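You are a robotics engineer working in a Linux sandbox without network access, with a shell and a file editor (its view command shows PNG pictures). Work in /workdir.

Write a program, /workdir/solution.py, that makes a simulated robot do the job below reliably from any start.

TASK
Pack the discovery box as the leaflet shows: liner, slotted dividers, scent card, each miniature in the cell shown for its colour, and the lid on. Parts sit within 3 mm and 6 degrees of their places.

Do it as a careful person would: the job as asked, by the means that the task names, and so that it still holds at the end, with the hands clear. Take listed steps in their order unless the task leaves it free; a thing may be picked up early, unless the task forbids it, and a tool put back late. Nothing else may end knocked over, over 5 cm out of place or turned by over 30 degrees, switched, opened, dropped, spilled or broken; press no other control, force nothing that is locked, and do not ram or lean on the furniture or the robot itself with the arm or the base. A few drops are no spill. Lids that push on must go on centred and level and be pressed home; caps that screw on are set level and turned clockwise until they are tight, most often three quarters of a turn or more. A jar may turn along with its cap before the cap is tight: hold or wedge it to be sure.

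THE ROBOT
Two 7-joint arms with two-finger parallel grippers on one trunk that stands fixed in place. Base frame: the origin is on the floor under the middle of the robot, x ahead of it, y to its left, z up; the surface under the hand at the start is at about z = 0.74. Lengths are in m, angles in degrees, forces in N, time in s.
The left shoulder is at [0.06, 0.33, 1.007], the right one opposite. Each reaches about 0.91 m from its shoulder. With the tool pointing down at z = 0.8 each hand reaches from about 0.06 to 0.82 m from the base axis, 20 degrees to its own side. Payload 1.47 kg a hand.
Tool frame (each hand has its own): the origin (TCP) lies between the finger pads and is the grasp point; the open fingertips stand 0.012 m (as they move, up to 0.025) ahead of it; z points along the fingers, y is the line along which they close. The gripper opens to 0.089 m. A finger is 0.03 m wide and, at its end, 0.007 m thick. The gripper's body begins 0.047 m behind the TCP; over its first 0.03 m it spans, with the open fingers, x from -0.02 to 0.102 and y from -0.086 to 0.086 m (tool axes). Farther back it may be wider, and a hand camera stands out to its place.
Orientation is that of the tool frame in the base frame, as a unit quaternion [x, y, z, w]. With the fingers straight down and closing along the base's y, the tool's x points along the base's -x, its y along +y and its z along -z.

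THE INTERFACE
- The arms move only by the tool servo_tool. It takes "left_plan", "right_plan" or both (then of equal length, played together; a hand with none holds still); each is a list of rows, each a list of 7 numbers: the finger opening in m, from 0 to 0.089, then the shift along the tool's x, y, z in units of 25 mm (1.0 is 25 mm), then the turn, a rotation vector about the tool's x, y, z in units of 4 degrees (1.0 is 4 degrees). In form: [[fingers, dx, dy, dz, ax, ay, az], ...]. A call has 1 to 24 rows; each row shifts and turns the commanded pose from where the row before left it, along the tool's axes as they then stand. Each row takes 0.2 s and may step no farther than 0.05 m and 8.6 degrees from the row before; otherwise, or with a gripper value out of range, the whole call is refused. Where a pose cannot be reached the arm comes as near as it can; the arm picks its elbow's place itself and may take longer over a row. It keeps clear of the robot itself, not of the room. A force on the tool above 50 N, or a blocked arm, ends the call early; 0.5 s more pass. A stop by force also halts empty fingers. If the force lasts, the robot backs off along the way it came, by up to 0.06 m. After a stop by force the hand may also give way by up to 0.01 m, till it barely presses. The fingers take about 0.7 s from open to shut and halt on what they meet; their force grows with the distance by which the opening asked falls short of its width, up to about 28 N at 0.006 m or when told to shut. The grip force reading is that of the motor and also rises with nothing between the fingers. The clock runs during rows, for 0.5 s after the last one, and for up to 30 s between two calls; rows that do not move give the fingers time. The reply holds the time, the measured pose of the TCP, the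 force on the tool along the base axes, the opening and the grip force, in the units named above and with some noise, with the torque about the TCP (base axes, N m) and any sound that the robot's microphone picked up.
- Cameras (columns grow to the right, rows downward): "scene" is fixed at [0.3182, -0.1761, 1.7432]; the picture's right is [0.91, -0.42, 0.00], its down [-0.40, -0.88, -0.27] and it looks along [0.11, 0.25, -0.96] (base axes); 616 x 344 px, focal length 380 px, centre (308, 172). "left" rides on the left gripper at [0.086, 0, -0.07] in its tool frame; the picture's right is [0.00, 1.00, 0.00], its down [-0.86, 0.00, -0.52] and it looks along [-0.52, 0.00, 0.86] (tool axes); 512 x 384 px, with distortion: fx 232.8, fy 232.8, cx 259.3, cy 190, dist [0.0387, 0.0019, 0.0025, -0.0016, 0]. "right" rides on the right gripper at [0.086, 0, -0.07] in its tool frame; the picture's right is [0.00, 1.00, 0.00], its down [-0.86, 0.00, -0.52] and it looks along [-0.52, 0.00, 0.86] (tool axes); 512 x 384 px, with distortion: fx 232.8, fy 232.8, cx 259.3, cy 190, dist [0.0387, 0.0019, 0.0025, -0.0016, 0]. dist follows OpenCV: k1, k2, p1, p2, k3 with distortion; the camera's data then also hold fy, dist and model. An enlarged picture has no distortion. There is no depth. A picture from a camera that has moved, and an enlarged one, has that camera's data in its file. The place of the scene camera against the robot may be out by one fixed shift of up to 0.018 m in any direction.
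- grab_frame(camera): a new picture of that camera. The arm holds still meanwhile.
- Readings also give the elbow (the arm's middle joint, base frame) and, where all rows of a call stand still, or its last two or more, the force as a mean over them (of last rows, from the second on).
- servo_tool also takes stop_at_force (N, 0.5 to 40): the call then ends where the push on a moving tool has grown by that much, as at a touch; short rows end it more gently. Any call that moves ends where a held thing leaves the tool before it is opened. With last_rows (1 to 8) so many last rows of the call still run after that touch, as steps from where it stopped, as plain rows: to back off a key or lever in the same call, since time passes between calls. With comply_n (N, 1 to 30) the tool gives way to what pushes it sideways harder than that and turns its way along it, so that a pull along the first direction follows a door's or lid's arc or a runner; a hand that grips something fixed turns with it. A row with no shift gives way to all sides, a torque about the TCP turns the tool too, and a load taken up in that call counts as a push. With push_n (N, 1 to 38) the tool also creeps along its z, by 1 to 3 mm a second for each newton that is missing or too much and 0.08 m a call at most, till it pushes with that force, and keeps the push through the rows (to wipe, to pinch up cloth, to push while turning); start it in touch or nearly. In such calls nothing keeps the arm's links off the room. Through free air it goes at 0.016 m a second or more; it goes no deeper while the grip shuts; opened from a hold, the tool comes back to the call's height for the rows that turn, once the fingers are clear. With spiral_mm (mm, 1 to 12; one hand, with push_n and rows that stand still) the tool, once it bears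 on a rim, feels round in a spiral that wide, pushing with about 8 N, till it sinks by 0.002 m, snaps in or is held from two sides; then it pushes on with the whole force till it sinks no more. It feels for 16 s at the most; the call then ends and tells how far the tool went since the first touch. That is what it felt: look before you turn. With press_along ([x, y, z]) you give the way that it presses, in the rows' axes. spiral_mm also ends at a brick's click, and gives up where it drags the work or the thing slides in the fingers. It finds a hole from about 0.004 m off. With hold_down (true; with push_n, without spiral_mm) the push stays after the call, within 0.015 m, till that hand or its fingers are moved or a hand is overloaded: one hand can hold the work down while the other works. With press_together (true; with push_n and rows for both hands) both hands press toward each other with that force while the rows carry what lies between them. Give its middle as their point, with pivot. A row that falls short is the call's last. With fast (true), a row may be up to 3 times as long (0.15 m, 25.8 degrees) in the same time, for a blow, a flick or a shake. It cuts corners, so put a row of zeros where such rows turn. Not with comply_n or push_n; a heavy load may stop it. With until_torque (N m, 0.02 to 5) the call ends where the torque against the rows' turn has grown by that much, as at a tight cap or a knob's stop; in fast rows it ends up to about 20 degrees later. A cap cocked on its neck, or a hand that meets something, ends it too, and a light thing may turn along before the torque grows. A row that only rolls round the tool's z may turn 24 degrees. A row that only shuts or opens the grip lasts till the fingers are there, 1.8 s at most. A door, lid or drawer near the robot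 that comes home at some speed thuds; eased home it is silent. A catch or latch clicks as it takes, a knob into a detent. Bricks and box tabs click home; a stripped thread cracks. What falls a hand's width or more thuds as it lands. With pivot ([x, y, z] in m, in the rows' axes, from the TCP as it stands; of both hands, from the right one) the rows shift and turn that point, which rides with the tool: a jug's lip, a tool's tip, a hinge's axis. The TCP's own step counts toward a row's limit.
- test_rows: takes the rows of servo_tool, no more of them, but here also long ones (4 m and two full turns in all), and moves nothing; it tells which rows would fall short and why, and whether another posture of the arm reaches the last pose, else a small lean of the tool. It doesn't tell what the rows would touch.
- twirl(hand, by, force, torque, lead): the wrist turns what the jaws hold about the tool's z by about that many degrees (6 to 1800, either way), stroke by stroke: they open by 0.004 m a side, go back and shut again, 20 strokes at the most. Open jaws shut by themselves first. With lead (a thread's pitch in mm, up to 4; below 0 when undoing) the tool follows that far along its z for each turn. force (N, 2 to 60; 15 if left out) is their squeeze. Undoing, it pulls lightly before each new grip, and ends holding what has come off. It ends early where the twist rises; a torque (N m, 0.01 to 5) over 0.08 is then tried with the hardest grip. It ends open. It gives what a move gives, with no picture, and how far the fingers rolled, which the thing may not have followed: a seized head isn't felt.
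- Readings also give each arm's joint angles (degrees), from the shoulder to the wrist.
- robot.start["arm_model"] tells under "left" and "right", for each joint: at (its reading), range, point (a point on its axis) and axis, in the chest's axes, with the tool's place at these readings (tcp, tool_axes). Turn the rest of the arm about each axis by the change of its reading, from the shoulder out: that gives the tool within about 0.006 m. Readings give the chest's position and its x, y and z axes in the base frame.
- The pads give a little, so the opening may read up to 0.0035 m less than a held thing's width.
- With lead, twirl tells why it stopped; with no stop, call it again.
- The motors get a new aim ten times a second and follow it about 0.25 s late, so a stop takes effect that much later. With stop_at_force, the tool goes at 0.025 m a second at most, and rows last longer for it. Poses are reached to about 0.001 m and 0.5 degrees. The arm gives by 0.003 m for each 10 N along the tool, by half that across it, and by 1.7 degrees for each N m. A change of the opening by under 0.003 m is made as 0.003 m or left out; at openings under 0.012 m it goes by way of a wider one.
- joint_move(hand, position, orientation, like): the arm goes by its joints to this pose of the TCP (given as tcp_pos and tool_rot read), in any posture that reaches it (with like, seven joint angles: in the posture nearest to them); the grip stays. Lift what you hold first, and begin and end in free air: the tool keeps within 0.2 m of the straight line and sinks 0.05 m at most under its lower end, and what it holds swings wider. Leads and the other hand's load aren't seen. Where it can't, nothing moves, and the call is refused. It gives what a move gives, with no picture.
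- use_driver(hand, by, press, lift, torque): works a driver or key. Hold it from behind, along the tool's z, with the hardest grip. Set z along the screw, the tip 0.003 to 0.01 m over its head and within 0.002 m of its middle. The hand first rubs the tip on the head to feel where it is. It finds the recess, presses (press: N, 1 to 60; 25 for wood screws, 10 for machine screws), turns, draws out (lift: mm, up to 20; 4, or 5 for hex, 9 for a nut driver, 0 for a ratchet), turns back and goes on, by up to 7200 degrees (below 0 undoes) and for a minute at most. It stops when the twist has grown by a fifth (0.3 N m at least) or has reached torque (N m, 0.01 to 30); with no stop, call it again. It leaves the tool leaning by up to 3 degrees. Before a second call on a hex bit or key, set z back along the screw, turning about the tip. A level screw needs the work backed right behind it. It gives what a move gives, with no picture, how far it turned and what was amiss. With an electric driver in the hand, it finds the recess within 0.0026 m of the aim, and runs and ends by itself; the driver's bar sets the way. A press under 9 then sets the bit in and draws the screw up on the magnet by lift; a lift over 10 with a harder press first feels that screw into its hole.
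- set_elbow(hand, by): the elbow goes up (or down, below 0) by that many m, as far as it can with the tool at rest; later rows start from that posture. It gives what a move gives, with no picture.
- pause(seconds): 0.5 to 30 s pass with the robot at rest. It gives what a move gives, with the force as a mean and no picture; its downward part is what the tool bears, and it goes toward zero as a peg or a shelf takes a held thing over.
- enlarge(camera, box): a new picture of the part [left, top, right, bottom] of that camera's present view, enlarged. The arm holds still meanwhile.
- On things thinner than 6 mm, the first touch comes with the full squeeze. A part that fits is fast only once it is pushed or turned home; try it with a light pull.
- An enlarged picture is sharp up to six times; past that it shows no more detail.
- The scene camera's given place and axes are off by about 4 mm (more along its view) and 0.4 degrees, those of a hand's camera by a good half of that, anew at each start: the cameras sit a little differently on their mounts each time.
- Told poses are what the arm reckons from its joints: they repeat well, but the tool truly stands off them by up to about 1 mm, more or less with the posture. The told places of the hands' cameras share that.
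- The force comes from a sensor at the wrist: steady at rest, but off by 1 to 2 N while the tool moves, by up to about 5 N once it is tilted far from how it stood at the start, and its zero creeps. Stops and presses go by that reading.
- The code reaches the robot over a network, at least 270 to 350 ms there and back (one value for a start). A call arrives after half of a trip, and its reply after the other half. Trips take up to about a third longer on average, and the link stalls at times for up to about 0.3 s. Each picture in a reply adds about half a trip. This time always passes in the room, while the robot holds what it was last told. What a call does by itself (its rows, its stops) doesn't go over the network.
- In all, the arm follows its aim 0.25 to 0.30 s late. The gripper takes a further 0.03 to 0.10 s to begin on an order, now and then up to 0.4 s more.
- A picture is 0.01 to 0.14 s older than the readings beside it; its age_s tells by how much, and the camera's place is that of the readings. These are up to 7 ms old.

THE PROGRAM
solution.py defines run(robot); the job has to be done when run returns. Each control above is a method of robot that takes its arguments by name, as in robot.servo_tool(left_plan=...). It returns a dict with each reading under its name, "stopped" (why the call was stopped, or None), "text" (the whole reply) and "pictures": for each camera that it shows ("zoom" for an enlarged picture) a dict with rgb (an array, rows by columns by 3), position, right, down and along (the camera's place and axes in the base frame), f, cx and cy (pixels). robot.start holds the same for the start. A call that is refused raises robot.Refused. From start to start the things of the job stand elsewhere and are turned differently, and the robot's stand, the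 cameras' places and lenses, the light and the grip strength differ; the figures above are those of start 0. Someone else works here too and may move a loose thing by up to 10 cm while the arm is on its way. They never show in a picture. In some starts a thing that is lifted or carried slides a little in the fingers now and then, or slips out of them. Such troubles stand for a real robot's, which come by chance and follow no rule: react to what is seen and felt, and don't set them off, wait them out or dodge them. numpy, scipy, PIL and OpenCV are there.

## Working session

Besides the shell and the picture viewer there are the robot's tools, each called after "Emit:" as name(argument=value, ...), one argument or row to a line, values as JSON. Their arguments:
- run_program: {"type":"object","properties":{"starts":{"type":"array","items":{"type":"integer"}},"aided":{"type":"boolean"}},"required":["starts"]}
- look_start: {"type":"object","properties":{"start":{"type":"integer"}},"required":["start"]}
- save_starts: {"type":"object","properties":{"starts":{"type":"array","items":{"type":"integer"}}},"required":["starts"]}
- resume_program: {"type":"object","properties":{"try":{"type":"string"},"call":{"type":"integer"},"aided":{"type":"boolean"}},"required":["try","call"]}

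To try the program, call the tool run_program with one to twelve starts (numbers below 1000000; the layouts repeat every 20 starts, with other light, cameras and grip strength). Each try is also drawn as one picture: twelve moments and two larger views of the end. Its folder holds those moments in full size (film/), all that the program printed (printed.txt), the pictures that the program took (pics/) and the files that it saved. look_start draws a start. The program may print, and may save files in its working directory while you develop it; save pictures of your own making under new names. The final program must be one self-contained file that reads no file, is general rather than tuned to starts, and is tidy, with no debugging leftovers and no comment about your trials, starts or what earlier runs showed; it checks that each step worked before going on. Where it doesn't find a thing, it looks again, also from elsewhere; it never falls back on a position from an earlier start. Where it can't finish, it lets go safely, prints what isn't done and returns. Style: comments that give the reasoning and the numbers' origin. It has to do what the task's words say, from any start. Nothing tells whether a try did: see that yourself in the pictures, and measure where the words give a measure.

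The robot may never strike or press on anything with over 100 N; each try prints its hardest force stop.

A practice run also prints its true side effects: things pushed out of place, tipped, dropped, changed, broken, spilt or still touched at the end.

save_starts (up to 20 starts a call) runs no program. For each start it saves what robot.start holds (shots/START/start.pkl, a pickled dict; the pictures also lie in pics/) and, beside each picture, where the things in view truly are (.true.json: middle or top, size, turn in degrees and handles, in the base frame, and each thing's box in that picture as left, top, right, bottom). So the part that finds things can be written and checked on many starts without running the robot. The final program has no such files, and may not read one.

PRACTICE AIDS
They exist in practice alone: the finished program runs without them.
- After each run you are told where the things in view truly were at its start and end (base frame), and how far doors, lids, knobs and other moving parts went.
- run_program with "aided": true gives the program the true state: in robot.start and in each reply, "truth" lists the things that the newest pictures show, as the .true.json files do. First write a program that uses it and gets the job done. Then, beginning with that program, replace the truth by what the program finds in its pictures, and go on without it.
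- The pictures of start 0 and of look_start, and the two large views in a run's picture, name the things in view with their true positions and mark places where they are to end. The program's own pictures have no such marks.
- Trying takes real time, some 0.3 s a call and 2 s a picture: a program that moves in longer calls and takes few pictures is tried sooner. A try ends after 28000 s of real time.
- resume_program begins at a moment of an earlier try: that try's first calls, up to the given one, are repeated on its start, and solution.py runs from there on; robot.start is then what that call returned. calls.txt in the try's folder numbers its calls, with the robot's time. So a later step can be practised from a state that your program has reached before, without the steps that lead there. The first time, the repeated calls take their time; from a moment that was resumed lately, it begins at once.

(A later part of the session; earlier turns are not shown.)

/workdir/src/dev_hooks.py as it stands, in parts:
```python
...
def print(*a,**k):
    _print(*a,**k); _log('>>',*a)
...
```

```bash
cd /workdir && sed -n 1,330p src/e_job.py
```

```text
# ---------------------------------------------------------------- the bench: what is where

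def cheapest(options):
    """Of tuples that begin with a cost, the one with the lowest."""
    return min(options, key=lambda option: option[0], default=(np.inf,))


def insist(step, *arguments):
    """Try a step up to three times."""
    for _ in range(2):
        try:
            return step(*arguments)
        except Lost:
            raise
        except Trouble as trouble:
            print(f"Trouble: {trouble}.")
    return step(*arguments)


class Bench:
    """The things on the table, and moving the arms among them."""

    def __init__(self, robot):
        self.arms = self.left, self.right = Arm(robot, "left"), Arm(robot, "right")
        self.leaflet, self.lid = Thing("leaflet", Leaflet()), Thing("lid", Lid())
        self.box, self.liner = Thing("box", Box()), Thing("liner", Liner())
        self.plates = []
        self.rack = Thing("rack", Rack(self.plates))
        self.plates += [Thing(name, shape, upright(0, y, z), self.rack) for name, shape, y, z in (
            ("first black divider", BLACK_DIVIDER, -60, 12),
            ("second black divider", BLACK_DIVIDER, -30, 12),
            ("first yellow divider", YELLOW_DIVIDER, 0, 12),
            ("second yellow divider", YELLOW_DIVIDER, 30, 12), ("scent card", CARD, 60, 4))]
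        self.card = self.plates[-1]
        self.slots = {plate: plate.local for plate in self.plates}
        self.miniatures = {c: Thing(c + " miniature", Miniature(c)) for c in SCENTS}
        # In this order they are spotted: what is found first rules out its place for the rest.
        self.things = [self.leaflet, self.lid, self.box, self.rack, self.liner,
                       *self.miniatures.values(), *self.plates]
        self.base = self.box  # what the next part is set into or onto
        self.table = self.mat = self.bare = self.rack_place = None

    def around(self, thing):
        """The other things whose places are known and that no hand holds."""
        return [other for other in self.things
                if other is not thing and other.known and other.carrier not in self.arms]

    def on_table(self, points):
        return (self.table.inset(points) > 8) & (self.leaflet.inset(points) < 0)

    def floor_under(self, thing):
        """The rack or the table, and how high its top is."""
        floor = self.rack if self.rack.inset(thing.middle) > 0 else self.table
        return floor, TABLE + floor.shape.extent[1, 2]

    def strain(self, arm, T):
        """How awkward a tool pose is: about 0.1 if easy, infinite if it cannot be done."""
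        lean = 180 - tilt_of(T)
        slack = min(arm.slack(T), arm.slack(raised(T, max(CARRY - T[2, 3], 0))))
        if slack < 6 or lean > 100 or abs(arm.roll(T)) > 150 or (room := self.leaflet_room(T)) < 4:
            return np.inf
        # What stands beyond our table is unknown, so a low hand should not hang over its edge.
        hand = apply(T, hand_points(OPEN))
        overhang = -self.table.inset(hand[hand[:, 2] < TABLE + 140]).min(initial=0)
        across = max(-arm.mirror * T[1, 3], 0)
        mishaps = sum(is_near(T, old, 25, 20) for old in arm.mishaps)
        return ((arm.roll(T) / 130) ** 4 + 8 / slack + overhang / 30 + across / 300
                + max(18 - room, 0) / 2 + 6 * mishaps)

    def effort(self, arm, thing, T, grip):
        """The strain of gripping a thing at T, and more the nearer the hand comes to all else."""
        tool, width = T @ grip, thing.shape.span(grip)
        hand = apply(tool, np.vstack([hand_points(width + 8), hand_points(width)]))
        if 180 - tilt_of(tool) > 62 or hand[:, 2].min() < TABLE + 2:
            return np.inf
        cost = self.strain(arm, tool)
        if cost < np.inf and thing.carrier is not self.rack:
            room = min(other.distance(hand) for other in self.around(thing))
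            cost += np.interp(room, (-10, 0, 3, 10), (40, 6, 1, 0))
        return cost

    def leaflet_room(self, T):
        """How far the hand stays from the leaflet's board and what props it up."""
        x, y, z = apply(inverse(self.leaflet.pose @ Leaflet.board) @ T, hand_points(OPEN)).T
        return np.maximum.reduce([abs(x) - 210, -y, z - 300]).min()

    def go(self, arm, goal, opening=None):
        """Take an arm somewhere over the table, with the other one out of its way. An arm that
        has wound itself up to a joint's limit gets there from its rest posture."""
        for other in self.arms:
            if other is not arm or (arm.twist > 150 and not arm.load):
                self.park(other)
        try:
            self.travel(arm, goal, opening)
        except Short:
            self.park(arm, force=True)
            arm.mishaps.append(goal)
            self.travel(arm, goal, opening)
            arm.mishaps.pop()

    def travel(self, arm, goal, opening=None):
        """Rise to carrying height, cross over and come down; if the leaflet is in the way, cross
        by way of a point nearer to the robot."""
        up, over = (raised(T, max(CARRY - T[2, 3], 0)) for T in (arm.aim, goal))
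        route = [up, over, goal]
        if self.table and min(map(self.leaflet_room, arm.path(up, over, arm.joints[6], 30)[0])) < 15:
            nearer = up.copy()
            nearer[:3, 3] = (self.leaflet.pose[0, 3] - 200, (up[1, 3] + over[1, 3]) / 2, CARRY + 40)
            route.insert(1, nearer)
        arm.move(*route, opening=opening)

    def park(self, arm, force=False):
        if difference(arm.aim, arm.rest)[0] > 10:
            try:
                self.travel(arm, arm.rest)
            except Short:
                if arm.pose[2, 3] < CARRY - 10:  # too low for a move by the joints
                    raise
                force = True
            force = force or arm.twist > 90
        if force:
            arm.untwist()


class Lookout(Bench):
    """Finding things with the hands' cameras."""

    def picture(self, arm, points=None):
        view = arm.picture(points)
        view.solids += arm.load.solids() if arm.load else []
        return view

    def packed_solids(self):
        return [solid for thing in self.things if thing.carrier is self.base for solid in thing.solids()]

    def overview(self, shift=0.0):
        """Views that cover the whole table, taken with the free hands."""
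        views = []
        for arm in self.arms:
            if not arm.load:
                m = arm.mirror
                for x, y, lean in ((380, 270, 20), (630, 250, 30), (460 + 40 * m, 0, 30 + 5 * m)):
                    self.go(arm, tool_down((x - shift, y * m, TABLE + 330), 180, lean), OPEN)
                    views.append(arm.picture())
        return views

    def survey(self, shift=0.0):
        """Spot all that stands on the table before the work begins."""
        chart = TableMap(self.overview(shift), *WORKPLACE)
        self.table = Thing("table", *chart.slab("wood", True, 42, 0))
        loose = [thing for thing in self.things if thing.carrier is None]
        for i, thing in enumerate(loose):
            self.spot(thing, chart, loose[:i], thing.shape.turns)
        # What is not wood, mat or the place of a part is someone else's thing: keep 45 from it.
        mat = ndimage.binary_opening(chart.layer("mat", 0) > 0.7, np.ones((21, 21)))
        mat = ndimage.binary_dilation(mat, iterations=25)
        ours = chart.layer("wood", 0) + chart.layer("mat", 0) * mat > 0.6
        for thing in self.around(self.leaflet):
            ours |= thing.inset(chart.points) > -30
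        ours = ndimage.binary_closing(ours, iterations=2)
        self.bare = chart.points[ndimage.distance_transform_edt(ours) * chart.cell > 45][::23]
        return [thing.name for thing in loose if not thing.known]

    def spot(self, thing, chart, others, turns):
        """Update a thing's pose from its colour pattern, away from the others' places."""
        allowed = self.table.inset(chart.points) > (60 if thing is self.leaflet else 5)
        for other in others:
            if other is not thing and other.known and other.carrier is None:
                allowed &= other.inset(chart.points) < -8
        T, score = chart.spot(thing.shape, allowed, turns)
        if score < 0.3:
            return False
        thing.pose = raised(T, 1 + (Box.floor if self.box.carrier is thing else 0))
        return True

    def spot_near(self, thing, views, radius, turns):
        middle, reach = thing.pose[:2, 3], radius + np.abs(thing.shape.extent[:, 0]).max() + 40
        before = thing.pose
        if self.spot(thing, TableMap(views, middle - reach, middle + reach), self.things[:5], turns) \
                and np.linalg.norm(thing.pose[:2, 3] - middle) < radius:
            return True
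        thing.pose = before
        return False

    def viewpoints(self, point, arm, distance, leans=(0, 55)):
        """Tool poses for looking at a point, as (strain, pose). Upright or leaning by 55, the
        camera looks down at 27 degrees off the vertical."""
        found = []
        for yaw, lean in itertools.product(range(0, 360, 30), leans):
            T = arm.looking_at(point, distance + 0.8 * lean, yaw, lean)
            found.append((self.strain(arm, T) + lean / 100, T))
        return [option for option in found if option[0] < np.inf]

    def look_round(self, point, distance, radius, count):
        """Views of a point from several sides, by the free hand that gets round it best."""
        def ease(arm):
            return sum(1 / (1 + cost) for cost, _ in self.viewpoints(point, arm, distance))
        arm = max((arm for arm in self.arms if not arm.load), key=ease)
        views, options = [], self.viewpoints(point, arm, distance)

        def likeness_of_ray(T):
            return max((unit(apply(T, arm.mount[:3, 3]) - point) @ unit(view.eye - point)
                        for view in views), default=0)
        while options and len(views) < count:
            _, index = cheapest((cost + 12 * likeness_of_ray(T) + difference(T, arm.aim)[1] / 300, i)
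                                for i, (cost, T) in enumerate(options))
            with contextlib.suppress(Short):  # another side will do
                self.go(arm, options.pop(index)[1], OPEN)
                views.append(arm.picture(point + corners_of(np.zeros((2, 3)), radius)))
        return views

    def measure(self, thing, arm, enough=0.6):
        """Fit a thing from where the hand is. Returns the view, or None if it isn't there."""
        shape, before = thing.shape, thing.pose
        view = self.picture(arm, thing.corners(25))
        turns = shape.turns if shape.symmetry == 4 else yaw_of(before) + np.arange(-8, 9, 2)
        self.spot_near(thing, [view], 25, turns)  # glare may hide its colour; then start from before
        view.solids += self.packed_solids() if thing is self.base else []
        best = fit_turned([view], shape, [thing.pose @ upright(yaw=turn) for turn in shape.guesses],
                          shape.spread)
        thing.pose = best.pose if best.merit > enough else before
        return view if best.merit > enough else None

    def look_at(self, thing, arms, distance, tried=()):
        """Take the first arm that can to an easy, untried viewpoint. Returns the arm, or None."""
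        cost, *choice = cheapest(
            (cost + rank + sum(difference(T, old)[1] < 45 for old in tried), arm, T)
            for rank, arm in enumerate(arms) if not arm.load
            for cost, T in self.viewpoints(thing.middle, arm, distance))
        if cost == np.inf:
            return None
        self.go(*choice, OPEN)
        return choice[0]

    def locate(self, thing, arms):
        """Measure a large thing from close by. If it is not where it was, look round there from
        higher up, and then over the whole table. Returns the close view."""
        tried = []
        for attempt in range(5):
            arm = self.look_at(thing, arms, 250, tried)
            if arm:
                tried.append(arm.aim)
                # Three of four sides also fit a wrong pose, so at first it takes more than that.
                view = self.measure(thing, arm, 0.72 - 0.03 * attempt)
                if view:
                    return view
                print(f"The {thing.name} is not where it was; looking for it.")
                self.look_at(thing, [arm], 380)
                if attempt != 2 and self.spot_near(thing, [self.picture(arm)], 150, thing.shape.turns):
                    continue
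            chart = TableMap(self.overview(20 * attempt), *WORKPLACE)
            self.spot(thing, chart, self.things[:5], thing.shape.turns)
        raise Lost(f"the {thing.name} was not found")

    def locate_in_rack(self, plate, arms):
        """A plate has 3 of play along its slot and leans a little, so it gets a fit of its own."""
        plate.local = self.slots[plate]
        view = self.locate(self.rack, arms)
        self.rack_place = self.rack.middle
        view.solids += [(self.rack.pose, Rack.extent)]
        view.solids += [solid for other in self.plates if other is not plate
                        and other.carrier is self.rack for solid in other.solids()]
        result = fit([view], plate.shape, plate.pose, (1.5, 0.5, 0.2, 1.5, 0.2, 0.7),
                     plate.pose @ upright(z=12))
        if result.matched < 0.6:
            plate.ride_on(None)
            raise Trouble(f"the {plate.name} is not in its slot")
        plate.pose = result.pose

    def locate_fallen(self, thing, seat):
        """Seek a plate, the liner or the lid in any attitude: where it fell, then round there,
        then all over the table. A clear fit ends the search; else the best one counts."""
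        shape, fell, best = thing.shape, thing.middle, Fit(None)
        # The liner's own edges look much like a plate in it, so its seat only counts if it fell there.
        seeds = [self.base.pose @ seat @ upright(yaw=turn) for turn in (0, 180)
                 if np.linalg.norm((apply(self.base.pose, seat[:3, 3]) - fell)[:2]) < 45]
        if thing in self.slots:
            seeds.append(self.rack.pose @ self.slots[thing])
        if lies_flat(thing):
            seeds.append(thing.pose)
        for attempt in range(3):
            points = [fell]
            if attempt:
                views = self.look_round(fell, 320, 300, 3) if attempt == 1 else self.overview()
                region = (fell, 220, 4) if attempt == 1 else (self.table.middle, 550, 6)
                found = ColourSpace(views, *region, self.around(thing), self.on_table).search(shape, 60)
                points = [apply(T, shape.extent.mean(0)) for T in found[:3]]
            for point in points:
                best = max(best, self.examine_fallen(thing, point, seeds), key=lambda result: result.merit)
                if best.merit > 0.74 - 0.05 * attempt:
                    thing.pose = best.pose
                    if shape.slotted:
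                        self.lay_flat(thing)
                    return
        raise Lost(f"the {thing.name} was not found")

    def lay_flat(self, divider):
        """Where a divider lies flat, its shadow or a slot of the rack draws one long edge of the
        fit down by up to 4, which rolls it by up to 7 degrees. Undo that."""
        T, middle = divider.pose, pose(divider.shape.extent.mean(0))
        if abs(T[2, 2]) < 0.15 * abs(T[2, 1]):
            lift = max(self.floor_under(divider)[1] + 1 - divider.middle[2], 0)
            roll = np.degrees(np.arctan(T[2, 2] / T[2, 1]))
            divider.pose = raised(T, lift) @ middle @ pose(turn=roll * X) @ inverse(middle)

    def refit_rack(self, views):
        """The rack is light and goes along with a push. One view leaves its height open by 4, but
        it stands on the table."""
        rack, spread = self.rack, (7, 7, 0.2, 0.2, 0.2, 3)
        level = upright(*rack.pose[:2, 3], TABLE, yaw_of(rack.pose))
        best = fit(views, rack.shape, level, spread)
        if best.matched < 0.65 and self.spot_near(rack, views, 70, yaw_of(level) + np.arange(-28, 29, 4)):
            best = max(best, fit(views, rack.shape, rack.pose, spread), key=lambda result: result.merit)
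        rack.pose = best.pose if best.matched > 0.6 else level

    def examine_fallen(self, thing, point, seeds):
        """Look at a place from three sides and fit the thing there. If it lies off the middle of
        the views, look again."""
        shape = thing.shape
        for _ in range(2):
            views = self.look_round(point, 220, 90, 3)
            if len(views) < 3:
                return Fit(None)
            if self.rack.inset(point) > -40:
                self.refit_rack(views)
            result = fit_loose(ColourSpace(views, point, 110, 2.5, self.around(thing), self.on_table),
                               shape, seeds)
            before, point = point, apply(result.pose, shape.extent.mean(0))
            if result.merit < 0.6 or np.linalg.norm((point - before)[:2]) < 40:
                break
```

```bash
cd /workdir && cat > chk.py <<'E'
import numpy as np
D={
1202:"B 672 70 -47;L 672 70 134;k 662 60 -46;y 662 84 44;k 686 83 -46;y 685 60 44;c 633 35 -46;0 673 25 44;2 627 72 45;3 697 48 135;4 673 72 45;5 652 96 134;6 721 70 -135;7 698 95 133;8 675 118 -46;T 673 69 -46",
1203:"B 572 -36 137;L 572 -35 -42;k 581 -25 -43;y 582 -49 47;k 559 -49 -43;y 558 -26 48;c 607 4 -42;1 592 -12 -42;2 617 -35 138;3 546 -14 -44;4 571 -37 48;5 595 -61 48;6 524 -40 -43;7 548 -61 137;8 572 -84 137;T 573 -36 -43",
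1208:"B 609 33 144;L 609 34 -36;k 617 44 -36;y 621 22 54;k 598 18 -36;y 594 41 54;c 640 76 -36;0 600 76 144;1 627 57 54;2 654 39 -126;3 582 51 -36;4 608 31 54;5 635 12 54;6 562 24 53;7 588 5 145;8 616 -14 -36",
1209:"B 662 4 -27;L 662 5 -27;k 668 18 -27;y 675 -5 63;k 653 -12 -27;y 646 10 -117;c 686 53 -28;0 646 47 62;1 675 33 -118;2 705 18 63;3 632 18 -119;4 661 3 154;5 690 -11 63;6 617 -12 63;7 646 -27 -26;8 675 -41 -120",
1210:"B 512 -85 175;L 513 -86 -5;k 514 -73 -4;y 529 -91 -95;k 512 -105 -5;y 497 -88 -95;c 516 -34 -5;0 483 -54 -3;1 516 -57 -4;2 548 -59 -4;4 513 -90 86;5 546 -92 175;7 510 -122 -95;8 544 -125 176;T 514 -86 175",
1213:"B 519 -30 -24;L 520 -30 -24;y 534 -40 -114;k 512 -48 -24;y 503 -26 -114;c 541 18 -24;0 502 10 156;1 531 -3 -24;2 562 -16 68;3 489 -19 -24;4 518 -32 -24;5 549 -46 -113;6 475 -49 65;7 505 -62 66;8 536 -76 -114;T 520 -30 156",
1214:"B 539 49 -121;L 540 50 60;k 528 57 -120;y 550 62 150;k 556 40 -120;y 534 34 149;c 495 79 -120;2 530 94 -27;T 540 50 60",
1218:"B 367 16 -53;L 366 15 -53;k 377 23 -53;k 351 3 -53;y 354 27 37;c 408 46 -53;0 371 60 127;1 390 33 -53;2 411 7 36;3 344 40 126;4 365 13 -144;5 384 -12 -53;6 317 20 128;7 337 -6 36;8 358 -33 36;T 366 15 -54",
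1207:"B 411 71 -112;L 411 72 -113;k 423 67 -113;y 402 58 -23;k 393 79 -113;y 414 88 -23;c 458 52 -112;0 451 90 158;1 439 61 156;2 426 30 -113;3 421 103 157;4 407 73 -23;5 395 43 -113;6 390 116 -24;8 365 56 -23;T 410 73 68",
1211:"B 386 -79 76;L 387 -80 76;k 374 -77 -104;y 394 -65 -14;k 406 -85 -104;y 386 -97 -14;c 337 -66 -104;1 358 -73 -103;2 365 -41 -15;4 391 -81 77;5 398 -49 -15;7 422 -89 167;8 431 -57 -14;T 388 -80 -104",
1212:"B 634 296 -57;L 634 296 124;k 622 288 -56;y 627 311 -146;k 650 307 124;y 645 283 -146;c 590 266 123;0 626 251 -147;1 609 279 33;2 590 306 124;3 654 270 -148;4 635 297 34;5 617 324 33;6 682 289 -146;7 664 316 35;8 645 344 35",
1200:"B 649 91 -172;L 650 91 8;k 648 105 -172;y 666 91 98;k 653 72 -172;y 634 86 98;c 642 143 -172;0 614 116 8;1 646 120 -82;2 679 125 -172;3 619 83 99;4 650 89 98;5 683 93 -82;6 623 50 -170;7 655 55 99;8 687 60 -174"}
for s,t in D.items():
    R=[r.split() for r in t.split(';')]; R=[(r[0],np.array([float(r[1]),float(r[2])]),float(r[3])) for r in R]
    L=[r for r in R if r[0]=='L'][0]; c=[r for r in R if r[0]=='c'][0]; B=R[0]
    for yaw in (L[2],L[2]+180):
        a=np.radians(yaw); M=np.array([[np.cos(a),np.sin(a)],[-np.sin(a),np.cos(a)]])
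        if (M@(c[1]-L[1]))[1]>0: break
    worst=0;wa=0;wb=0
    for n,p,y in R:
        q=M@(p-L[1])
        if n.isdigit(): i=int(n); e=q-((i%3-1)*33,(1-i//3)*33-3)
        elif n=='k': e=q-(0,np.sign(q[1]+3)*16.5-3)
        elif n=='y': e=q-(np.sign(q[0])*16.5,-3)
        elif n=='c': e=q-(0,52.5)
        else: e=M@(p-B[1])
        worst=max(worst,np.linalg.norm(e)); wa=max(wa,abs((y-L[2]+45)%90-45))
    print(s,len(R),'worst mm',round(worst,1),'deg',wa)
E
python chk.py; grep -n "Liner" -A25 src/b_shapes.py | sed -n 1,60p
```

```text
1202 16 worst mm 1.9 deg 1.0
1203 16 worst mm 1.8 deg 2.0
1208 16 worst mm 1.7 deg 1.0
1209 16 worst mm 1.7 deg 3.0
1210 15 worst mm 2.2 deg 2.0
1213 16 worst mm 1.3 deg 2.0
1214 9 worst mm 2.8 deg 3.0
1218 16 worst mm 1.4 deg 1.0
1207 16 worst mm 2.2 deg 1.0
1211 14 worst mm 2.2 deg 1.0
1212 16 worst mm 1.8 deg 2.0
1200 16 worst mm 1.3 deg 2.0
129:class Liner(Shape):
130-    """Origin under the middle of the nine cells; the card's pocket is on the +y side."""
131-    height, inner, groove_end, pitch, width = 40.0, 48.5, 51.5, 33.0, 6.0
132-    pocket = (54.2, 57.5)
133-    offset = 2.9  # from the cells' middle to the middle of the outer walls
134-    extent = block((-54.5, 54.5), (-54.5, 60.3), (0, 40))
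135-    solids = walls((-54.2, 54.2, -54.2, 60), (-48.8, 48.8, -48.8, 48.8), 39.7)
136-    pattern = [(1.2, "white", 41, square_ring(50, 55)), (-0.7, "white", 41, square_ring(0, 35)),
137-               (-0.5, "white", 41, square_ring(62, 70))]
138-    guesses, symmetry, colours, leans = (0, 90, 180, 270), 1, ["white"], (0, 20, 35)
139-    mouth, peek, wide, loose = Box.height - Box.floor, (-40, 0, 0), True, 9
140-
141-    def outline(self, eye):
142-        top, inner = self.height, self.inner
143-
144-        def side(k, eye):
145-            edges = []
146-            for a, b in ((-46, -20), (-13, 13), (20, 46)):
147-                edges += edge((a, inner, top), (b, inner, top), Y, "light")
148-            for x in (-self.pitch / 2, self.pitch / 2):
149-                edges += edge((x - 1, self.groove_end, top), (x + 1, self.groove_end, top), Y, "light")
150-                if eye[1] < 0 and abs(eye[0] - x) < -0.6 * eye[1]:
151-                    for s in (-1, 1):
152-                        edges += edge((x + 1.4 * s, inner, 5), (x + 1.4 * s, inner, 34), s * X,
153-                                      "light", step=5)
154-            if k == 0:
--
174:CELLS = [(x * Liner.pitch, y * Liner.pitch) for y in (1, 0, -1) for x in (-1, 0, 1)]
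175-
176-
177-class Plate(Shape):
178-    """A divider or the card, standing on edge along x. A divider is `slotted` from above (1) or
179-    from below (-1). The fingers reach `depth` down it; their pads begin 5 from the tips."""
180-    guesses, least_upright = (0,), 0.0
181-
182-    def __init__(self, length, width, height, depth, colour, channel, slotted=0, peek=(0, 0, 0)):
183-        self.length, self.width, self.height, self.depth = length, width, height, depth
184-        self.colour, self.channel, self.slotted, self.peek = colour, channel, slotted, peek
185-        self.extent = block((-length / 2, length / 2), (-width / 2, width / 2), (0, height))
186-        self.solids = [self.extent + [[0.3], [-0.3]]]
187-        self.colours = ["charcoal" if colour == "black" else colour]
188-        self.upside_down = pose((0, 0, height), (180, 0, 0))
189-        self.loose = 28 if slotted else 0  # then a divider is 12 into its grooves
190-
191-    def grid(self, margin):
192-        """Points all over its face and so far beyond its edges."""
193-        x, z = np.meshgrid(np.linspace(-1, 1, 13) * (self.length / 2 + margin),
194-                           np.linspace(-margin, self.height + margin, 5))
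195-        return np.dstack([x, 0 * x, z])
196-
197-    @cached_property
198-    def marks(self):
199-        """Its colour on its face, and another one 4 beyond its edges."""
--
222:        return [e for e in edges if abs(abs(e[0]) - Liner.pitch / 2) > 3.5]
223-
224-    def grips(self, lean):
225-        return [self.pinch((0, 0, self.height - self.depth), yaw) for yaw in (0, 180)]
226-
227-    def top_grips(self):
```

```bash
cd /workdir && sed -n 330,760p src/e_job.py
```

```text
                break
        if thing in self.plates and (slots_show(views, shape, result.pose) if shape.slotted
                                     else heading_shows(views, result.pose)) < 0:
            result.pose = result.pose @ shape.upside_down
        return result

    def locate_miniature(self, thing, arms):
        """One view is enough for a miniature that still stands where it stood. Any other is
        sought by its colour, first nearby and then all over the table, in any attitude."""
        if thing.settled:
            arm = self.look_at(thing, arms, 200)
            if arm and self.measure(thing, arm):
                return
            print(f"The {thing.name} is not as it was; looking for it.")
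        middle, examined, best = thing.middle, [], Fit(None)
        for attempt in range(3):
            if attempt == 0:
                views, region = self.look_round(middle, 320, 300, 3), (middle[:2] - 190, middle[:2] + 190)
            else:
                views, region = self.overview(40 * attempt - 40), WORKPLACE
            enough = 0.56 - 0.08 * attempt  # a label in the shade looks like wood and matches less
            for point in self.blobs(thing, views, region)[:3]:
                if best.merit < enough and sum(np.linalg.norm(point - old) < 20 for old in examined) < 2:
                    examined.append(point)
                    best = max(best, self.examine(thing, point), key=lambda result: result.merit)
            if best.merit >= enough:
                thing.pose = best.pose
                thing.settled = tilt_of(thing.pose) < 5 and self.box.inset(thing.middle) < 0
                return
        raise Lost(f"the {thing.name} was not found")

    def blobs(self, thing, views, region):
        """Where a miniature may be by its colour, the likeliest places first. Other parts and
        the leaflet's drawings have such colours too."""
        axes = [np.arange(low, high, 3.0)
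                for low, high in zip((*region[0], TABLE), (*region[1], TABLE + 95))]
        points = np.stack(np.meshgrid(*axes, indexing="ij"), -1)
        score = colour_blobs(views, thing.shape.colour, points) if views else 0 * points[..., 0]
        peaks = (score == ndimage.maximum_filter(score, 15)) & (score > 0.03)
        merit = score[peaks] * np.exp(-np.linalg.norm(points[peaks] - thing.middle, axis=1) / 300)
        return [point for point in points[peaks][np.argsort(-merit)]
                if self.table.inset(point) > 0 and self.leaflet.inset(point) < 10
                and all(other.distance(point, other.shape.solids) > 8 for other in self.around(thing))]

    def examine(self, thing, point):
        """Look at a place from three sides and fit the miniature there, if it is there. In a
        cell too little of it shows for a fit, but the cell tells its pose."""
        views, colour = self.look_round(point, 210, 55, 3), thing.shape.colour
        if len(views) < 3:
            return Fit(None)
        for cell in CELLS if self.base is self.liner else ():
            if cap_shows(views, colour, self.liner.pose @ upright(*cell)) > 0.7:
                return Fit(self.liner.pose @ upright(*cell), 1, 100)
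        result = fit_fallen(views, thing.shape, point)
        return result if cap_shows(views, colour, result.pose) > 0.5 else Fit(None)

    def calibrate(self, arm):
        """A hand's camera sits up to 6 mm off its told place. Views of one thing from several
        sides, upright and leaning, only agree once that is allowed for."""
        def ease(thing):  # the box's rounded, glossy rim is the hardest to measure
            return (sum(cost < 1 for cost, _ in self.viewpoints(thing.middle, arm, 250))
                    - 8 * (thing is self.box))
        for thing in sorted((self.liner, self.lid, self.box), key=ease, reverse=True):
            views, used = [self.locate(thing, [arm])], [arm.aim]
            for lean in (0, 0, 55, 55):
                cost, *view = cheapest((60 * cost - min(difference(T, old)[1] for old in used), T)
                                       for cost, T in self.viewpoints(thing.middle, arm, 250, [lean]))
                if cost < 30:
                    self.go(arm, *view)
                    used += view
                    views.append(self.picture(arm, thing.corners(12)))
            result = fit_mount(views, thing.shape, thing.pose)
            if result:
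                arm.mount_error, thing.pose = result
                return
        raise Trouble(f"the {arm.side} camera could not be calibrated")

    def read_leaflet(self):
        """The colours of the nine cells, row by row from the card, out of the drawing "from above"."""
        plan = self.leaflet.pose @ Leaflet.plan
        for yaw, lean in ((0, 75), (15, 68), (-15, 68), (0, 55)):
            _, arm, T = cheapest((self.strain(arm, T), arm, T) for arm in self.arms
                                 for T in [arm.looking_at(plan[:3, 3], 300, yaw_of(plan) - 90 + yaw, lean)])
            self.go(arm, T)
            colours = colours_drawn(arm.picture(plan[:3, 3] + corners_of(np.zeros((2, 3)), 45)), plan)
            if colours:
                return colours
        raise Trouble("the leaflet could not be read")

    def view_of_load(self, arm):
        """A picture of as much of the load as the fingers leave to be seen."""
        corners = apply(arm.load.local, corners_of(arm.load.shape.extent, 6))
        return arm.picture(apply(arm.pose, [*corners[corners[:, 0] > -30], (0, 0, 10)]))

    def measure_held(self, arm, view, doubtful):
        """Fit the load, which may have slid or turned between the pads. Where it does not stand
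        out from what lies behind it, a second picture with another background settles it."""
        thing, tool, view.solids = arm.load, arm.pose, arm.solids()
        guess, pads = thing.pose, tool @ pose((0, 0, finger_tip(arm.gap) - 6))
        spread = np.array([1.2, 0.6, 1.2, 0.3, 1.2, 2.5 if thing.shape.symmetry == 4 else 0.4])
        best = fit([view], thing.shape, guess, spread, pads)
        if best.matched < 0.88 or doubtful:
            arm.move(min((upright(x, y, 10) @ arm.aim for x in (-85, 85) for y in (-85, 85)),
                         key=lambda T: self.strain(arm, T)))
            second = self.view_of_load(arm)
            second.pose, second.solids = view.pose, view.solids  # the load rides with the camera
            best, wider = (fit([view, second], thing.shape, guess, spread * scale, pads)
                           for scale in (1, (3, 1, 3, 1, 4, 2)))
            best = wider if wider.matched > best.matched + 0.1 else best
        if best.matched > 0.55:
            thing.local = inverse(tool) @ best.pose
        if best.matched <= 0.55 or not thing.shape.suits(inverse(thing.local)):
            raise Trouble(f"the {thing.name} does not sit in the fingers as it should")

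    def fit_base(self, arm):
        """Fit the box or liner from where the hand is. Returns the fit and the view. If it has
        been nudged by more than 5, only a wider search gets past the edges next to the right ones."""
        view, shape, T = self.picture(arm, self.base.corners(6)), self.base.shape, self.base.pose
        view.solids += self.packed_solids()
        best = fit([view], shape, T, (1.5, 1.5, 0.7, 0.5, 0.5, 0.8))
        if best.matched < 0.95:
            wider = fit([view], shape, T, (4, 4, 0.7, 0.5, 0.5, 1))
            best = wider if wider.matched > best.matched + 0.04 and wider.merit > best.merit else best
        return best, view


def leaves_top_free(plate, grip):
    """Whether the other hand can get at the upper edge of a plate that is held by this grip."""
    return any(hands_fit(grip, plate.span(grip) + 8, other, 16) for other in plate.top_grips())


class Planner(Lookout):
    """Choosing the arm, the grip and the way round in which a part goes into its seat."""

    def best_seat(self, arm, shape, grip, seat):
        """The easiest of a seat's equal turns for a grip, as (strain, turned seat)."""
        options = []
        for k in range(shape.symmetry):
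            turned = seat @ upright(yaw=360 * k / shape.symmetry)
            cost = self.strain(arm, self.base.pose @ turned @ grip)
            if isinstance(shape, Miniature):
                # Next to the card there is room only for fingers that close along it.
                across = abs((turned @ grip)[1, 1])
                cost += np.inf if seat[1, 3] > 30 and across > 0.3 else across * (1 - across) * 4
            options.append((cost, turned))
        return cheapest(options)

    def direct_plans(self, thing, T, seat):
        """All ways to take a thing from T to a seat in one go, as (cost, arm, grip)."""
        for arm, lean in itertools.product(self.arms, thing.shape.leans):
            for grip in thing.shape.grips(lean) if lean <= thing.shape.seating_lean else ():
                cost = self.effort(arm, thing, T, grip)
                if cost < np.inf:
                    yield cost + self.best_seat(arm, thing.shape, grip, seat)[0] + (lean / 10) ** 2, arm, grip

    def free_spots(self, thing, count):
        """Places of bare wood with room for a thing and the fingers; those first that both arms
        reach well."""
        room = np.linalg.norm(np.ptp(thing.shape.extent, axis=0)) / 2 + 22
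        spots = self.bare[self.table.inset(self.bare) > room]
        for other in self.around(thing):
            spots = spots[other.inset(spots) < -room]
        chosen = []
        for spot in spots[np.argsort(np.linalg.norm(spots - (450, 0, TABLE), axis=1))]:
            if len(chosen) < count and all(np.linalg.norm(spot - other) > 60 for other in chosen):
                chosen.append(spot)
        return chosen

    def relay_plans(self, thing, grips, attitudes, onward):
        """Ways to set a thing down on a free spot for a new grip, as (cost, arm, grip, place).
        onward(place) is what the rest will cost from there."""
        picks = sorted(((self.effort(arm, thing, thing.pose, grip) + extra, arm, grip)
                        for arm in self.arms for extra, grip in grips), key=lambda pick: pick[0])
        for spot, heading in itertools.product(self.free_spots(thing, 10), range(0, 360, 45)):
            for equals in attitudes:
                places = [upright(*spot, heading) @ attitude for attitude in equals]
                cost, *plan = cheapest((cost + self.effort(arm, thing, place, grip), arm, grip, place)
                                       for cost, arm, grip in picks[:24] if cost < np.inf
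                                       for place in places)
                if cost < np.inf:
                    yield cost + onward(places[0]), *plan

    def meetings(self, giver, taker, seat):
        """Ways for the taker to get the giver's plate, as (cost, giver's pose, taker's pose). The
        hands meet in front of the robot, each pointing away from its own side. A hand that does
        not reach the seat only holds the plate for the other one to take it anew."""
        shape, held = giver.load.shape, inverse(giver.load.local)
        grips = ([grip for grip in shape.top_grips() if self.best_seat(taker, shape, grip, seat)[0] < np.inf]
                 or [grip for grip in shape.fallen_grips()
                     if shape.span(grip) == shape.width and leaves_top_free(shape, grip)])
        for grip in grips:
            if not hands_fit(held, shape.span(held) + 8, grip, 16):
                continue
            apart = unit(grip[:3, 2] - held[:3, 2])
            aligned = np.eye(4)
            aligned[:3, :3] = Rotation.align_vectors([giver.mirror * Y], [apart])[0].as_matrix()
            for yaw, pitch in itertools.product(range(-60, 61, 30), range(0, 360, 20)):
                T = (upright(450, 0, TABLE + 210, yaw) @ pose(turn=(0, pitch, 0)) @ aligned
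                     @ pose(-shape.extent.mean(0)))
                hands = (giver, T @ held), (taker, T @ grip)
                yield (sum(self.strain(arm, tool) + (1 + tool[2, 2]) ** 2 for arm, tool in hands)
                       + abs(grip[0, 3]) / 20 + abs(yaw) / 100, T @ held, T @ grip)

    def fallen_plans(self, plate, T, seat):
        """Ways to take up a plate that has fallen to T, as (cost, arm, grip). A grip that does not
        do for the seat costs a hand-over."""
        shape = plate.shape
        return [(self.effort(arm, plate, T, grip)
                 + (self.best_seat(arm, shape, grip, seat)[0] if shape.suits(grip) else 3), arm, grip)
                for grip in shape.fallen_grips() if shape.suits(grip) or leaves_top_free(shape, grip)
                for arm in self.arms]

    def is_caught(self, divider):
        """Whether it leans from a slot on the plate in the next one: by 61 degrees, give or take
        12, and within its play along the slot."""
        T = inverse(self.rack.pose) @ divider.pose
        return (self.floor_under(divider)[0] is self.rack and abs(T[0, 0]) > 0.99
                and 0.29 < abs(T[2, 2]) < 0.66 and abs(T[0, 3]) < 4.5)

    def shifts(self, divider, seat):
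        """Ways to push a fallen divider along its length, as (cost, arm, tool poses). That brings
        one end clear of a neighbour that leaves the fingers no room. They start 3 behind its other
        end, on the same floor, and its middle stays 10 or more from that floor's edge. Caught in
        a slot it takes the rack along, which has to stay within 50 of its place."""
        T, half, (floor, level) = divider.pose, divider.shape.length / 2, self.floor_under(divider)
        others = [other for other in self.around(divider) if other is not floor]
        if abs(T[2, 0]) > 0.1 or abs(T[2, 2]) > 0.9 or abs(divider.corners()[:, 2].min() - level) > 5:
            return
        for turn, length in itertools.product((0, 180), (20, 30, 45)):
            frame = upright(*divider.middle[:2], level, np.degrees(np.arctan2(T[1, 0], T[0, 0])) + turn)
            push = length * frame[:3, 0]
            end = pose(push) @ T
            if (floor.inset(apply(frame, [(-half - 6, 0, 0), (length + 10, 0, 0)])).min() < 0
                    or (floor is self.rack and np.linalg.norm(floor.middle + push - self.rack_place) > 48)
                    or any(other.distance(apply(end, divider.shape.grid(0))) < -1.5 for other in others)):
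                continue
            onward = 1 + cheapest(self.fallen_plans(divider, end, seat))[0]
            for aside, yaw, arm in itertools.product((0, -7, 7, -11, 11), (90, 270), self.arms):
                tools = [frame @ tool_down((way - half - 7.5, aside, finger_tip(0)), yaw)
                         for way in (-3, *range(0, length + 1, 5))]
                hand = np.vstack([apply(tool, hand_points(0)) for tool in tools])
                room = min(other.distance(hand) for other in others)
                if room > 3:
                    strain = max(self.strain(arm, tools[k]) for k in (0, -1))
                    yield onward + strain + 3 / room + abs(aside) / 20, arm, tools

    def plan(self, thing, seat):
        """Which arm takes a thing by which grip, and the place on the table where it has to be
        set down for a new grip (None if it can go straight to its seat)."""
        shape = thing.shape
        if thing in self.plates and thing.carrier is None:
            plans = [(*plan, None) for plan in self.fallen_plans(thing, thing.pose, seat)]
        elif isinstance(shape, Miniature) and tilt_of(thing.pose) > 12:
            # It is stood up at once if a grip allows that, else first laid down a better way round.
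            def onward(place):
                return 0 if tilt_of(place) < 1 else 4 + min(
                    self.effort(arm, thing, place, grip) for arm in self.arms
                    for grip in shape.fallen_grips() if grip[2, 2] < -0.5)
            plans = list(self.relay_plans(
                thing, [(0, grip) for grip in shape.fallen_grips()],
                [[np.eye(4)], [shape.lying @ upright(yaw=90 * k) for k in range(4)]], onward))
        else:
            plans = [(*plan, None) for plan in self.direct_plans(thing, thing.pose, seat)]
            if cheapest(plans)[0] > 2.5 and not isinstance(shape, Plate):
                @cache
                def from_spot(x, y):
                    return 2 + cheapest(self.direct_plans(thing, upright(x, y, TABLE), seat))[0]
                plans += self.relay_plans(
                    thing, [(lean / 50, grip) for lean in shape.leans for grip in shape.grips(lean)],
                    [[np.eye(4)]], lambda place: from_spot(*place[:2, 3]))
        cost, *plan = cheapest(plans)
        if cost == np.inf:
            raise Lost(f"the {thing.name} is out of reach")
        return plan

    def likely_arms(self, thing, seat):
        """The arms, the one that will probably take the thing first."""
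        plans = list(self.direct_plans(thing, thing.pose, seat))
        return sorted(self.arms, key=lambda arm: min(
            [cost for cost, by, _ in plans if by is arm]
            + [9 + np.linalg.norm(thing.pose[:3, 3] - arm.shoulder)]))


# ---------------------------------------------------------------- a card that has fallen flat
# It cannot be pinched by its edges. It is pushed along until it stands out over the edge of the
# rack or the table, and there a finger gets under it.

# At this slant the gripper's body clears the table, and at this gap the upper finger the card.
SCOOP_SLANT, SCOOP_GAP = 48, 28
SCOOP_GRIPS = [upright(yaw=side) @ CARD.pinch((x, 0, z), 0, lean) @ upright(yaw=turn)
               for x, z, lean in ((0, 46, 0), (26, 46, 0), (0, 12, 180), (32, 12, 180),
                                  (30.5, 12, 90), (30.5, 29, 90), (30.5, 46, 90))
               for side in (0, 180) for turn in (0, 180)]  # each 12 over one of its edges


def lies_flat(thing):
    """Whether it is the card, and so flat that no hand could lie along it."""
    return thing.shape is CARD and abs(thing.pose[2, 2]) < 0.47


def is_aslant(card):
    return np.ptp(card.corners()[:, 2]) > 9


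def scoop_poses(T, grip):
    """The hand stands ready, slides its lower finger 15 under the edge of the card at T with 4 to
    spare, and lifts that edge round the far one until the card lies along the pads."""
    tool = T @ grip
    near, axis = apply(tool, (0, 0, finger_tip(1) - 12)), unit(np.cross(Z, tool[:3, 2]))
    rise = SCOOP_SLANT + np.degrees(np.arcsin(tool[2, 2]))
    under = pose(near, rise * axis) @ pose(-near) @ tool @ upright(z=3)
    aside = (SCOOP_GAP / 2 - 4) * np.cross(under[:3, 2], axis)
    across = 2 * (apply(T, CARD.extent.mean(0)) - near) @ tool[:3, 2] * tool[:3, 2]
    poses = [pose((1 - t) * aside + across - apply(pose(turn=t * rise * axis), across)) @ under
             for t in np.linspace(0, 1, 8)]
    return [poses[0] @ upright(z=-28), *poses]


class Stroke:
    """A push against one edge of the card, in steps of 5 and in a level frame at its middle:
    `edgewise` with the narrow sides of both fingers, or with the flat of the shut ones, which needs
    less room but tapers and may ride over it. Either way they are 30 wide and push it straight while
    they cover its middle. Set 22 `aside`, they steer it round a bend of radius 80."""
    rim = np.array([(x, y, 0) for x in np.linspace(-1, 1, 9) for y in np.linspace(-1, 1, 7)
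                    if max(abs(x), abs(y)) == 1]) * (CARD.length / 2, CARD.height / 2, 0)

    def __init__(self, heading, aside, edgewise):
        self.gap, depth, yaw = (16, 30, 0) if edgewise else (0, 15, 90)
        turn, half = upright(yaw=heading), (CARD.height if heading % 180 else CARD.length) / 2
        side = int(aside / 15)
        pivot = turn @ upright(0, -80 * side)
        self.motions = np.array([pivot @ upright(way * (not side), yaw=-side * np.degrees(way / 80))
                                 @ inverse(pivot) for way in range(0, 151, 5)])
        self.forward = turn[:3, 0]
        self.tool = turn @ tool_down((-half - depth / 2, aside, finger_tip(self.gap)), yaw)
        tips = [(-half - back, aside + y, 0) for back in np.linspace(2, depth + 5, 3) for y in (-15, 0, 15)]
        # The card's middle, the pushed point, the fingertips and the card's rim
        points = [(0, 0, 0), *apply(turn, [(-half, aside, 0), *tips]), *self.rim]
        self.points = np.array([apply(motion, points) for motion in self.motions])


STROKES = [Stroke(heading, aside, edgewise) for edgewise in (True, False)
           for aside in (0, -22, 22, -9, 9) for heading in range(0, 360, 90)]


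class Relief:
    """How high things stand over the table, blurred so that they tell from 4 away. What is higher
    than the rack counts as wider, since the hand widens upward."""

    def __init__(self, table, things):
        chart = TableMap([], *WORKPLACE)
        heights = np.where(table.inset(chart.points) > 0, 0, 99)
        heights[chart.points[..., 0] < table.corners()[:, 0].min() + 5] = 0  # the free edge
        for thing in things:
            top = thing.corners()[:, 2].max() - TABLE
            inside = thing.inset(chart.points) > -np.clip((top - 22) / 4, 0, 20)
            heights = np.maximum(heights, inside * top)
        self.heights = ndimage.uniform_filter(heights, (5, 5))

    def at(self, points):
        columns, rows = np.moveaxis((points[..., :2] - WORKPLACE[0]) / TableMap.cell + 0.5, -1, 0).astype(int)
        return self.heights.flat[np.ravel_multi_index((rows, columns), self.heights.shape, "clip")]

    def allows(self, stroke, starts):
        """For each start and step, whether the stroke gets that far. The card must not get deeper
        into what is higher than it, and the fingers keep to one floor, from which they reach it: the
        one under its middle, or the rack if it lies on that with the pushed edge."""
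        heights = self.at(stroke.points[..., :2] @ starts[:, None, :2, :2].swapaxes(2, 3)
                          + starts[:, None, None, :2, 3])
        level, floor = heights[:, :1, 0], heights[..., 2:11].max(2)
        highest = np.maximum(heights[..., 0], np.minimum(heights[..., 1], Rack.extent[1, 2]))
        overlap = np.maximum(heights[..., 11:] - level[..., None], 0).sum(2)
        return np.logical_and.accumulate(
            (overlap < 1.1 * np.minimum.accumulate(overlap, 1) + 0.3) & (abs(floor - floor[:, :1]) < 0.7)
            & (level - 3 < floor) & (floor < highest + 0.5), 1)

    def routes(self, start, support, first, most):
        """Ways to bring the card's middle to between 7 and 12 from its support's edge by at most
        so many strokes, beginning with one of the `first`. A route is a list of (stroke, the card's
        poses during it). The search goes on from the 100 poses that promise the fewest strokes to
        the table's front."""
        waiting, seen = [(0, start, [])], np.zeros((90, 90, 18, 2), bool)
        for count in range(10 * most):
            waiting.sort(key=lambda option: option[0])
            batch, waiting = waiting[:100], waiting[100:]
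            starts = np.array([T for _, T, _ in batch]).reshape(-1, 4, 4)
            for stroke in STROKES if count else first:
                poses = starts[:, None] @ stroke.motions
                inset = support.inset(poses[..., :3, 3])
                # Poses within 14 mm and 10 degrees of each other count as one.
                heading = np.degrees(np.arctan2(poses[..., 1, 0], poses[..., 0, 0]))
                keys = np.dstack([poses[..., :2, 3] // 14, heading // 10, inset < 12]).astype(int)
                keys %= seen.shape
                fresh = self.allows(stroke, starts) & (inset > 7) & ~seen[tuple(keys.T)].T
                for k, step in np.argwhere(fresh):
                    if step and not seen[tuple(keys[k, step])]:
                        seen[tuple(keys[k, step])] = True
                        end, route = poses[k, step].copy(), [*batch[k][2], (stroke, starts[k], step)]
                        if len(route) < most:
                            waiting.append((len(route) + end[0, 3] / 120, end, route))
                        if inset[k, step] < 12:
                            yield [(leg, T @ leg.motions[:steps + 1]) for leg, T, steps in route]


class CardPlanner(Planner):
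    def scoops(self, T, things, room):
        """Ways to scoop up the card from T with this much room, as (cost, arm, grip, poses). Where
        that has failed twice, something unknown is in the way."""
        for grip in SCOOP_GRIPS:
            poses = scoop_poses(T, grip)
            hand = np.vstack([apply(poses[k], hand_points(SCOOP_GAP)) for k in (0, 1, -1)])
            failures = sum(is_near(poses[1], old, 25, 60) for arm in self.arms for old in arm.mishaps)
            if failures < 2 and all(thing.distance(hand) > room for thing in things):
                for arm in self.arms:
                    cost = self.strain(arm, poses[0]) + self.strain(arm, poses[1])
                    if cost < np.inf:
                        yield cost + (not CARD.suits(grip)), arm, grip, poses

    def pushes(self, stroke, poses):
        """Ways to make a stroke, as (cost, arm, tool poses). The fingers come down 4 from the card,
        or 7 more if it lies aslant, since their ribs would then meet its edge."""
        run_up = pose(-(11 if is_aslant(self.card) else 4) * stroke.forward)
        for arm, turn in itertools.product(self.arms, (0, 180)):
            tools = [T @ stroke.tool @ upright(yaw=turn) for T in (poses[0] @ run_up, *poses)]
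            yield self.strain(arm, tools[0]) + self.strain(arm, tools[-1]), arm, tools

    def route(self, things, most):
        """The easiest of the first few routes among the things to where the card can be scooped
        up, or None. Its first stroke is at the height of the floor under the fingers."""
        T, middle = self.card.pose, self.card.middle
        start = upright(*middle, np.degrees(np.arctan2(T[1, 0], T[0, 0])))
```

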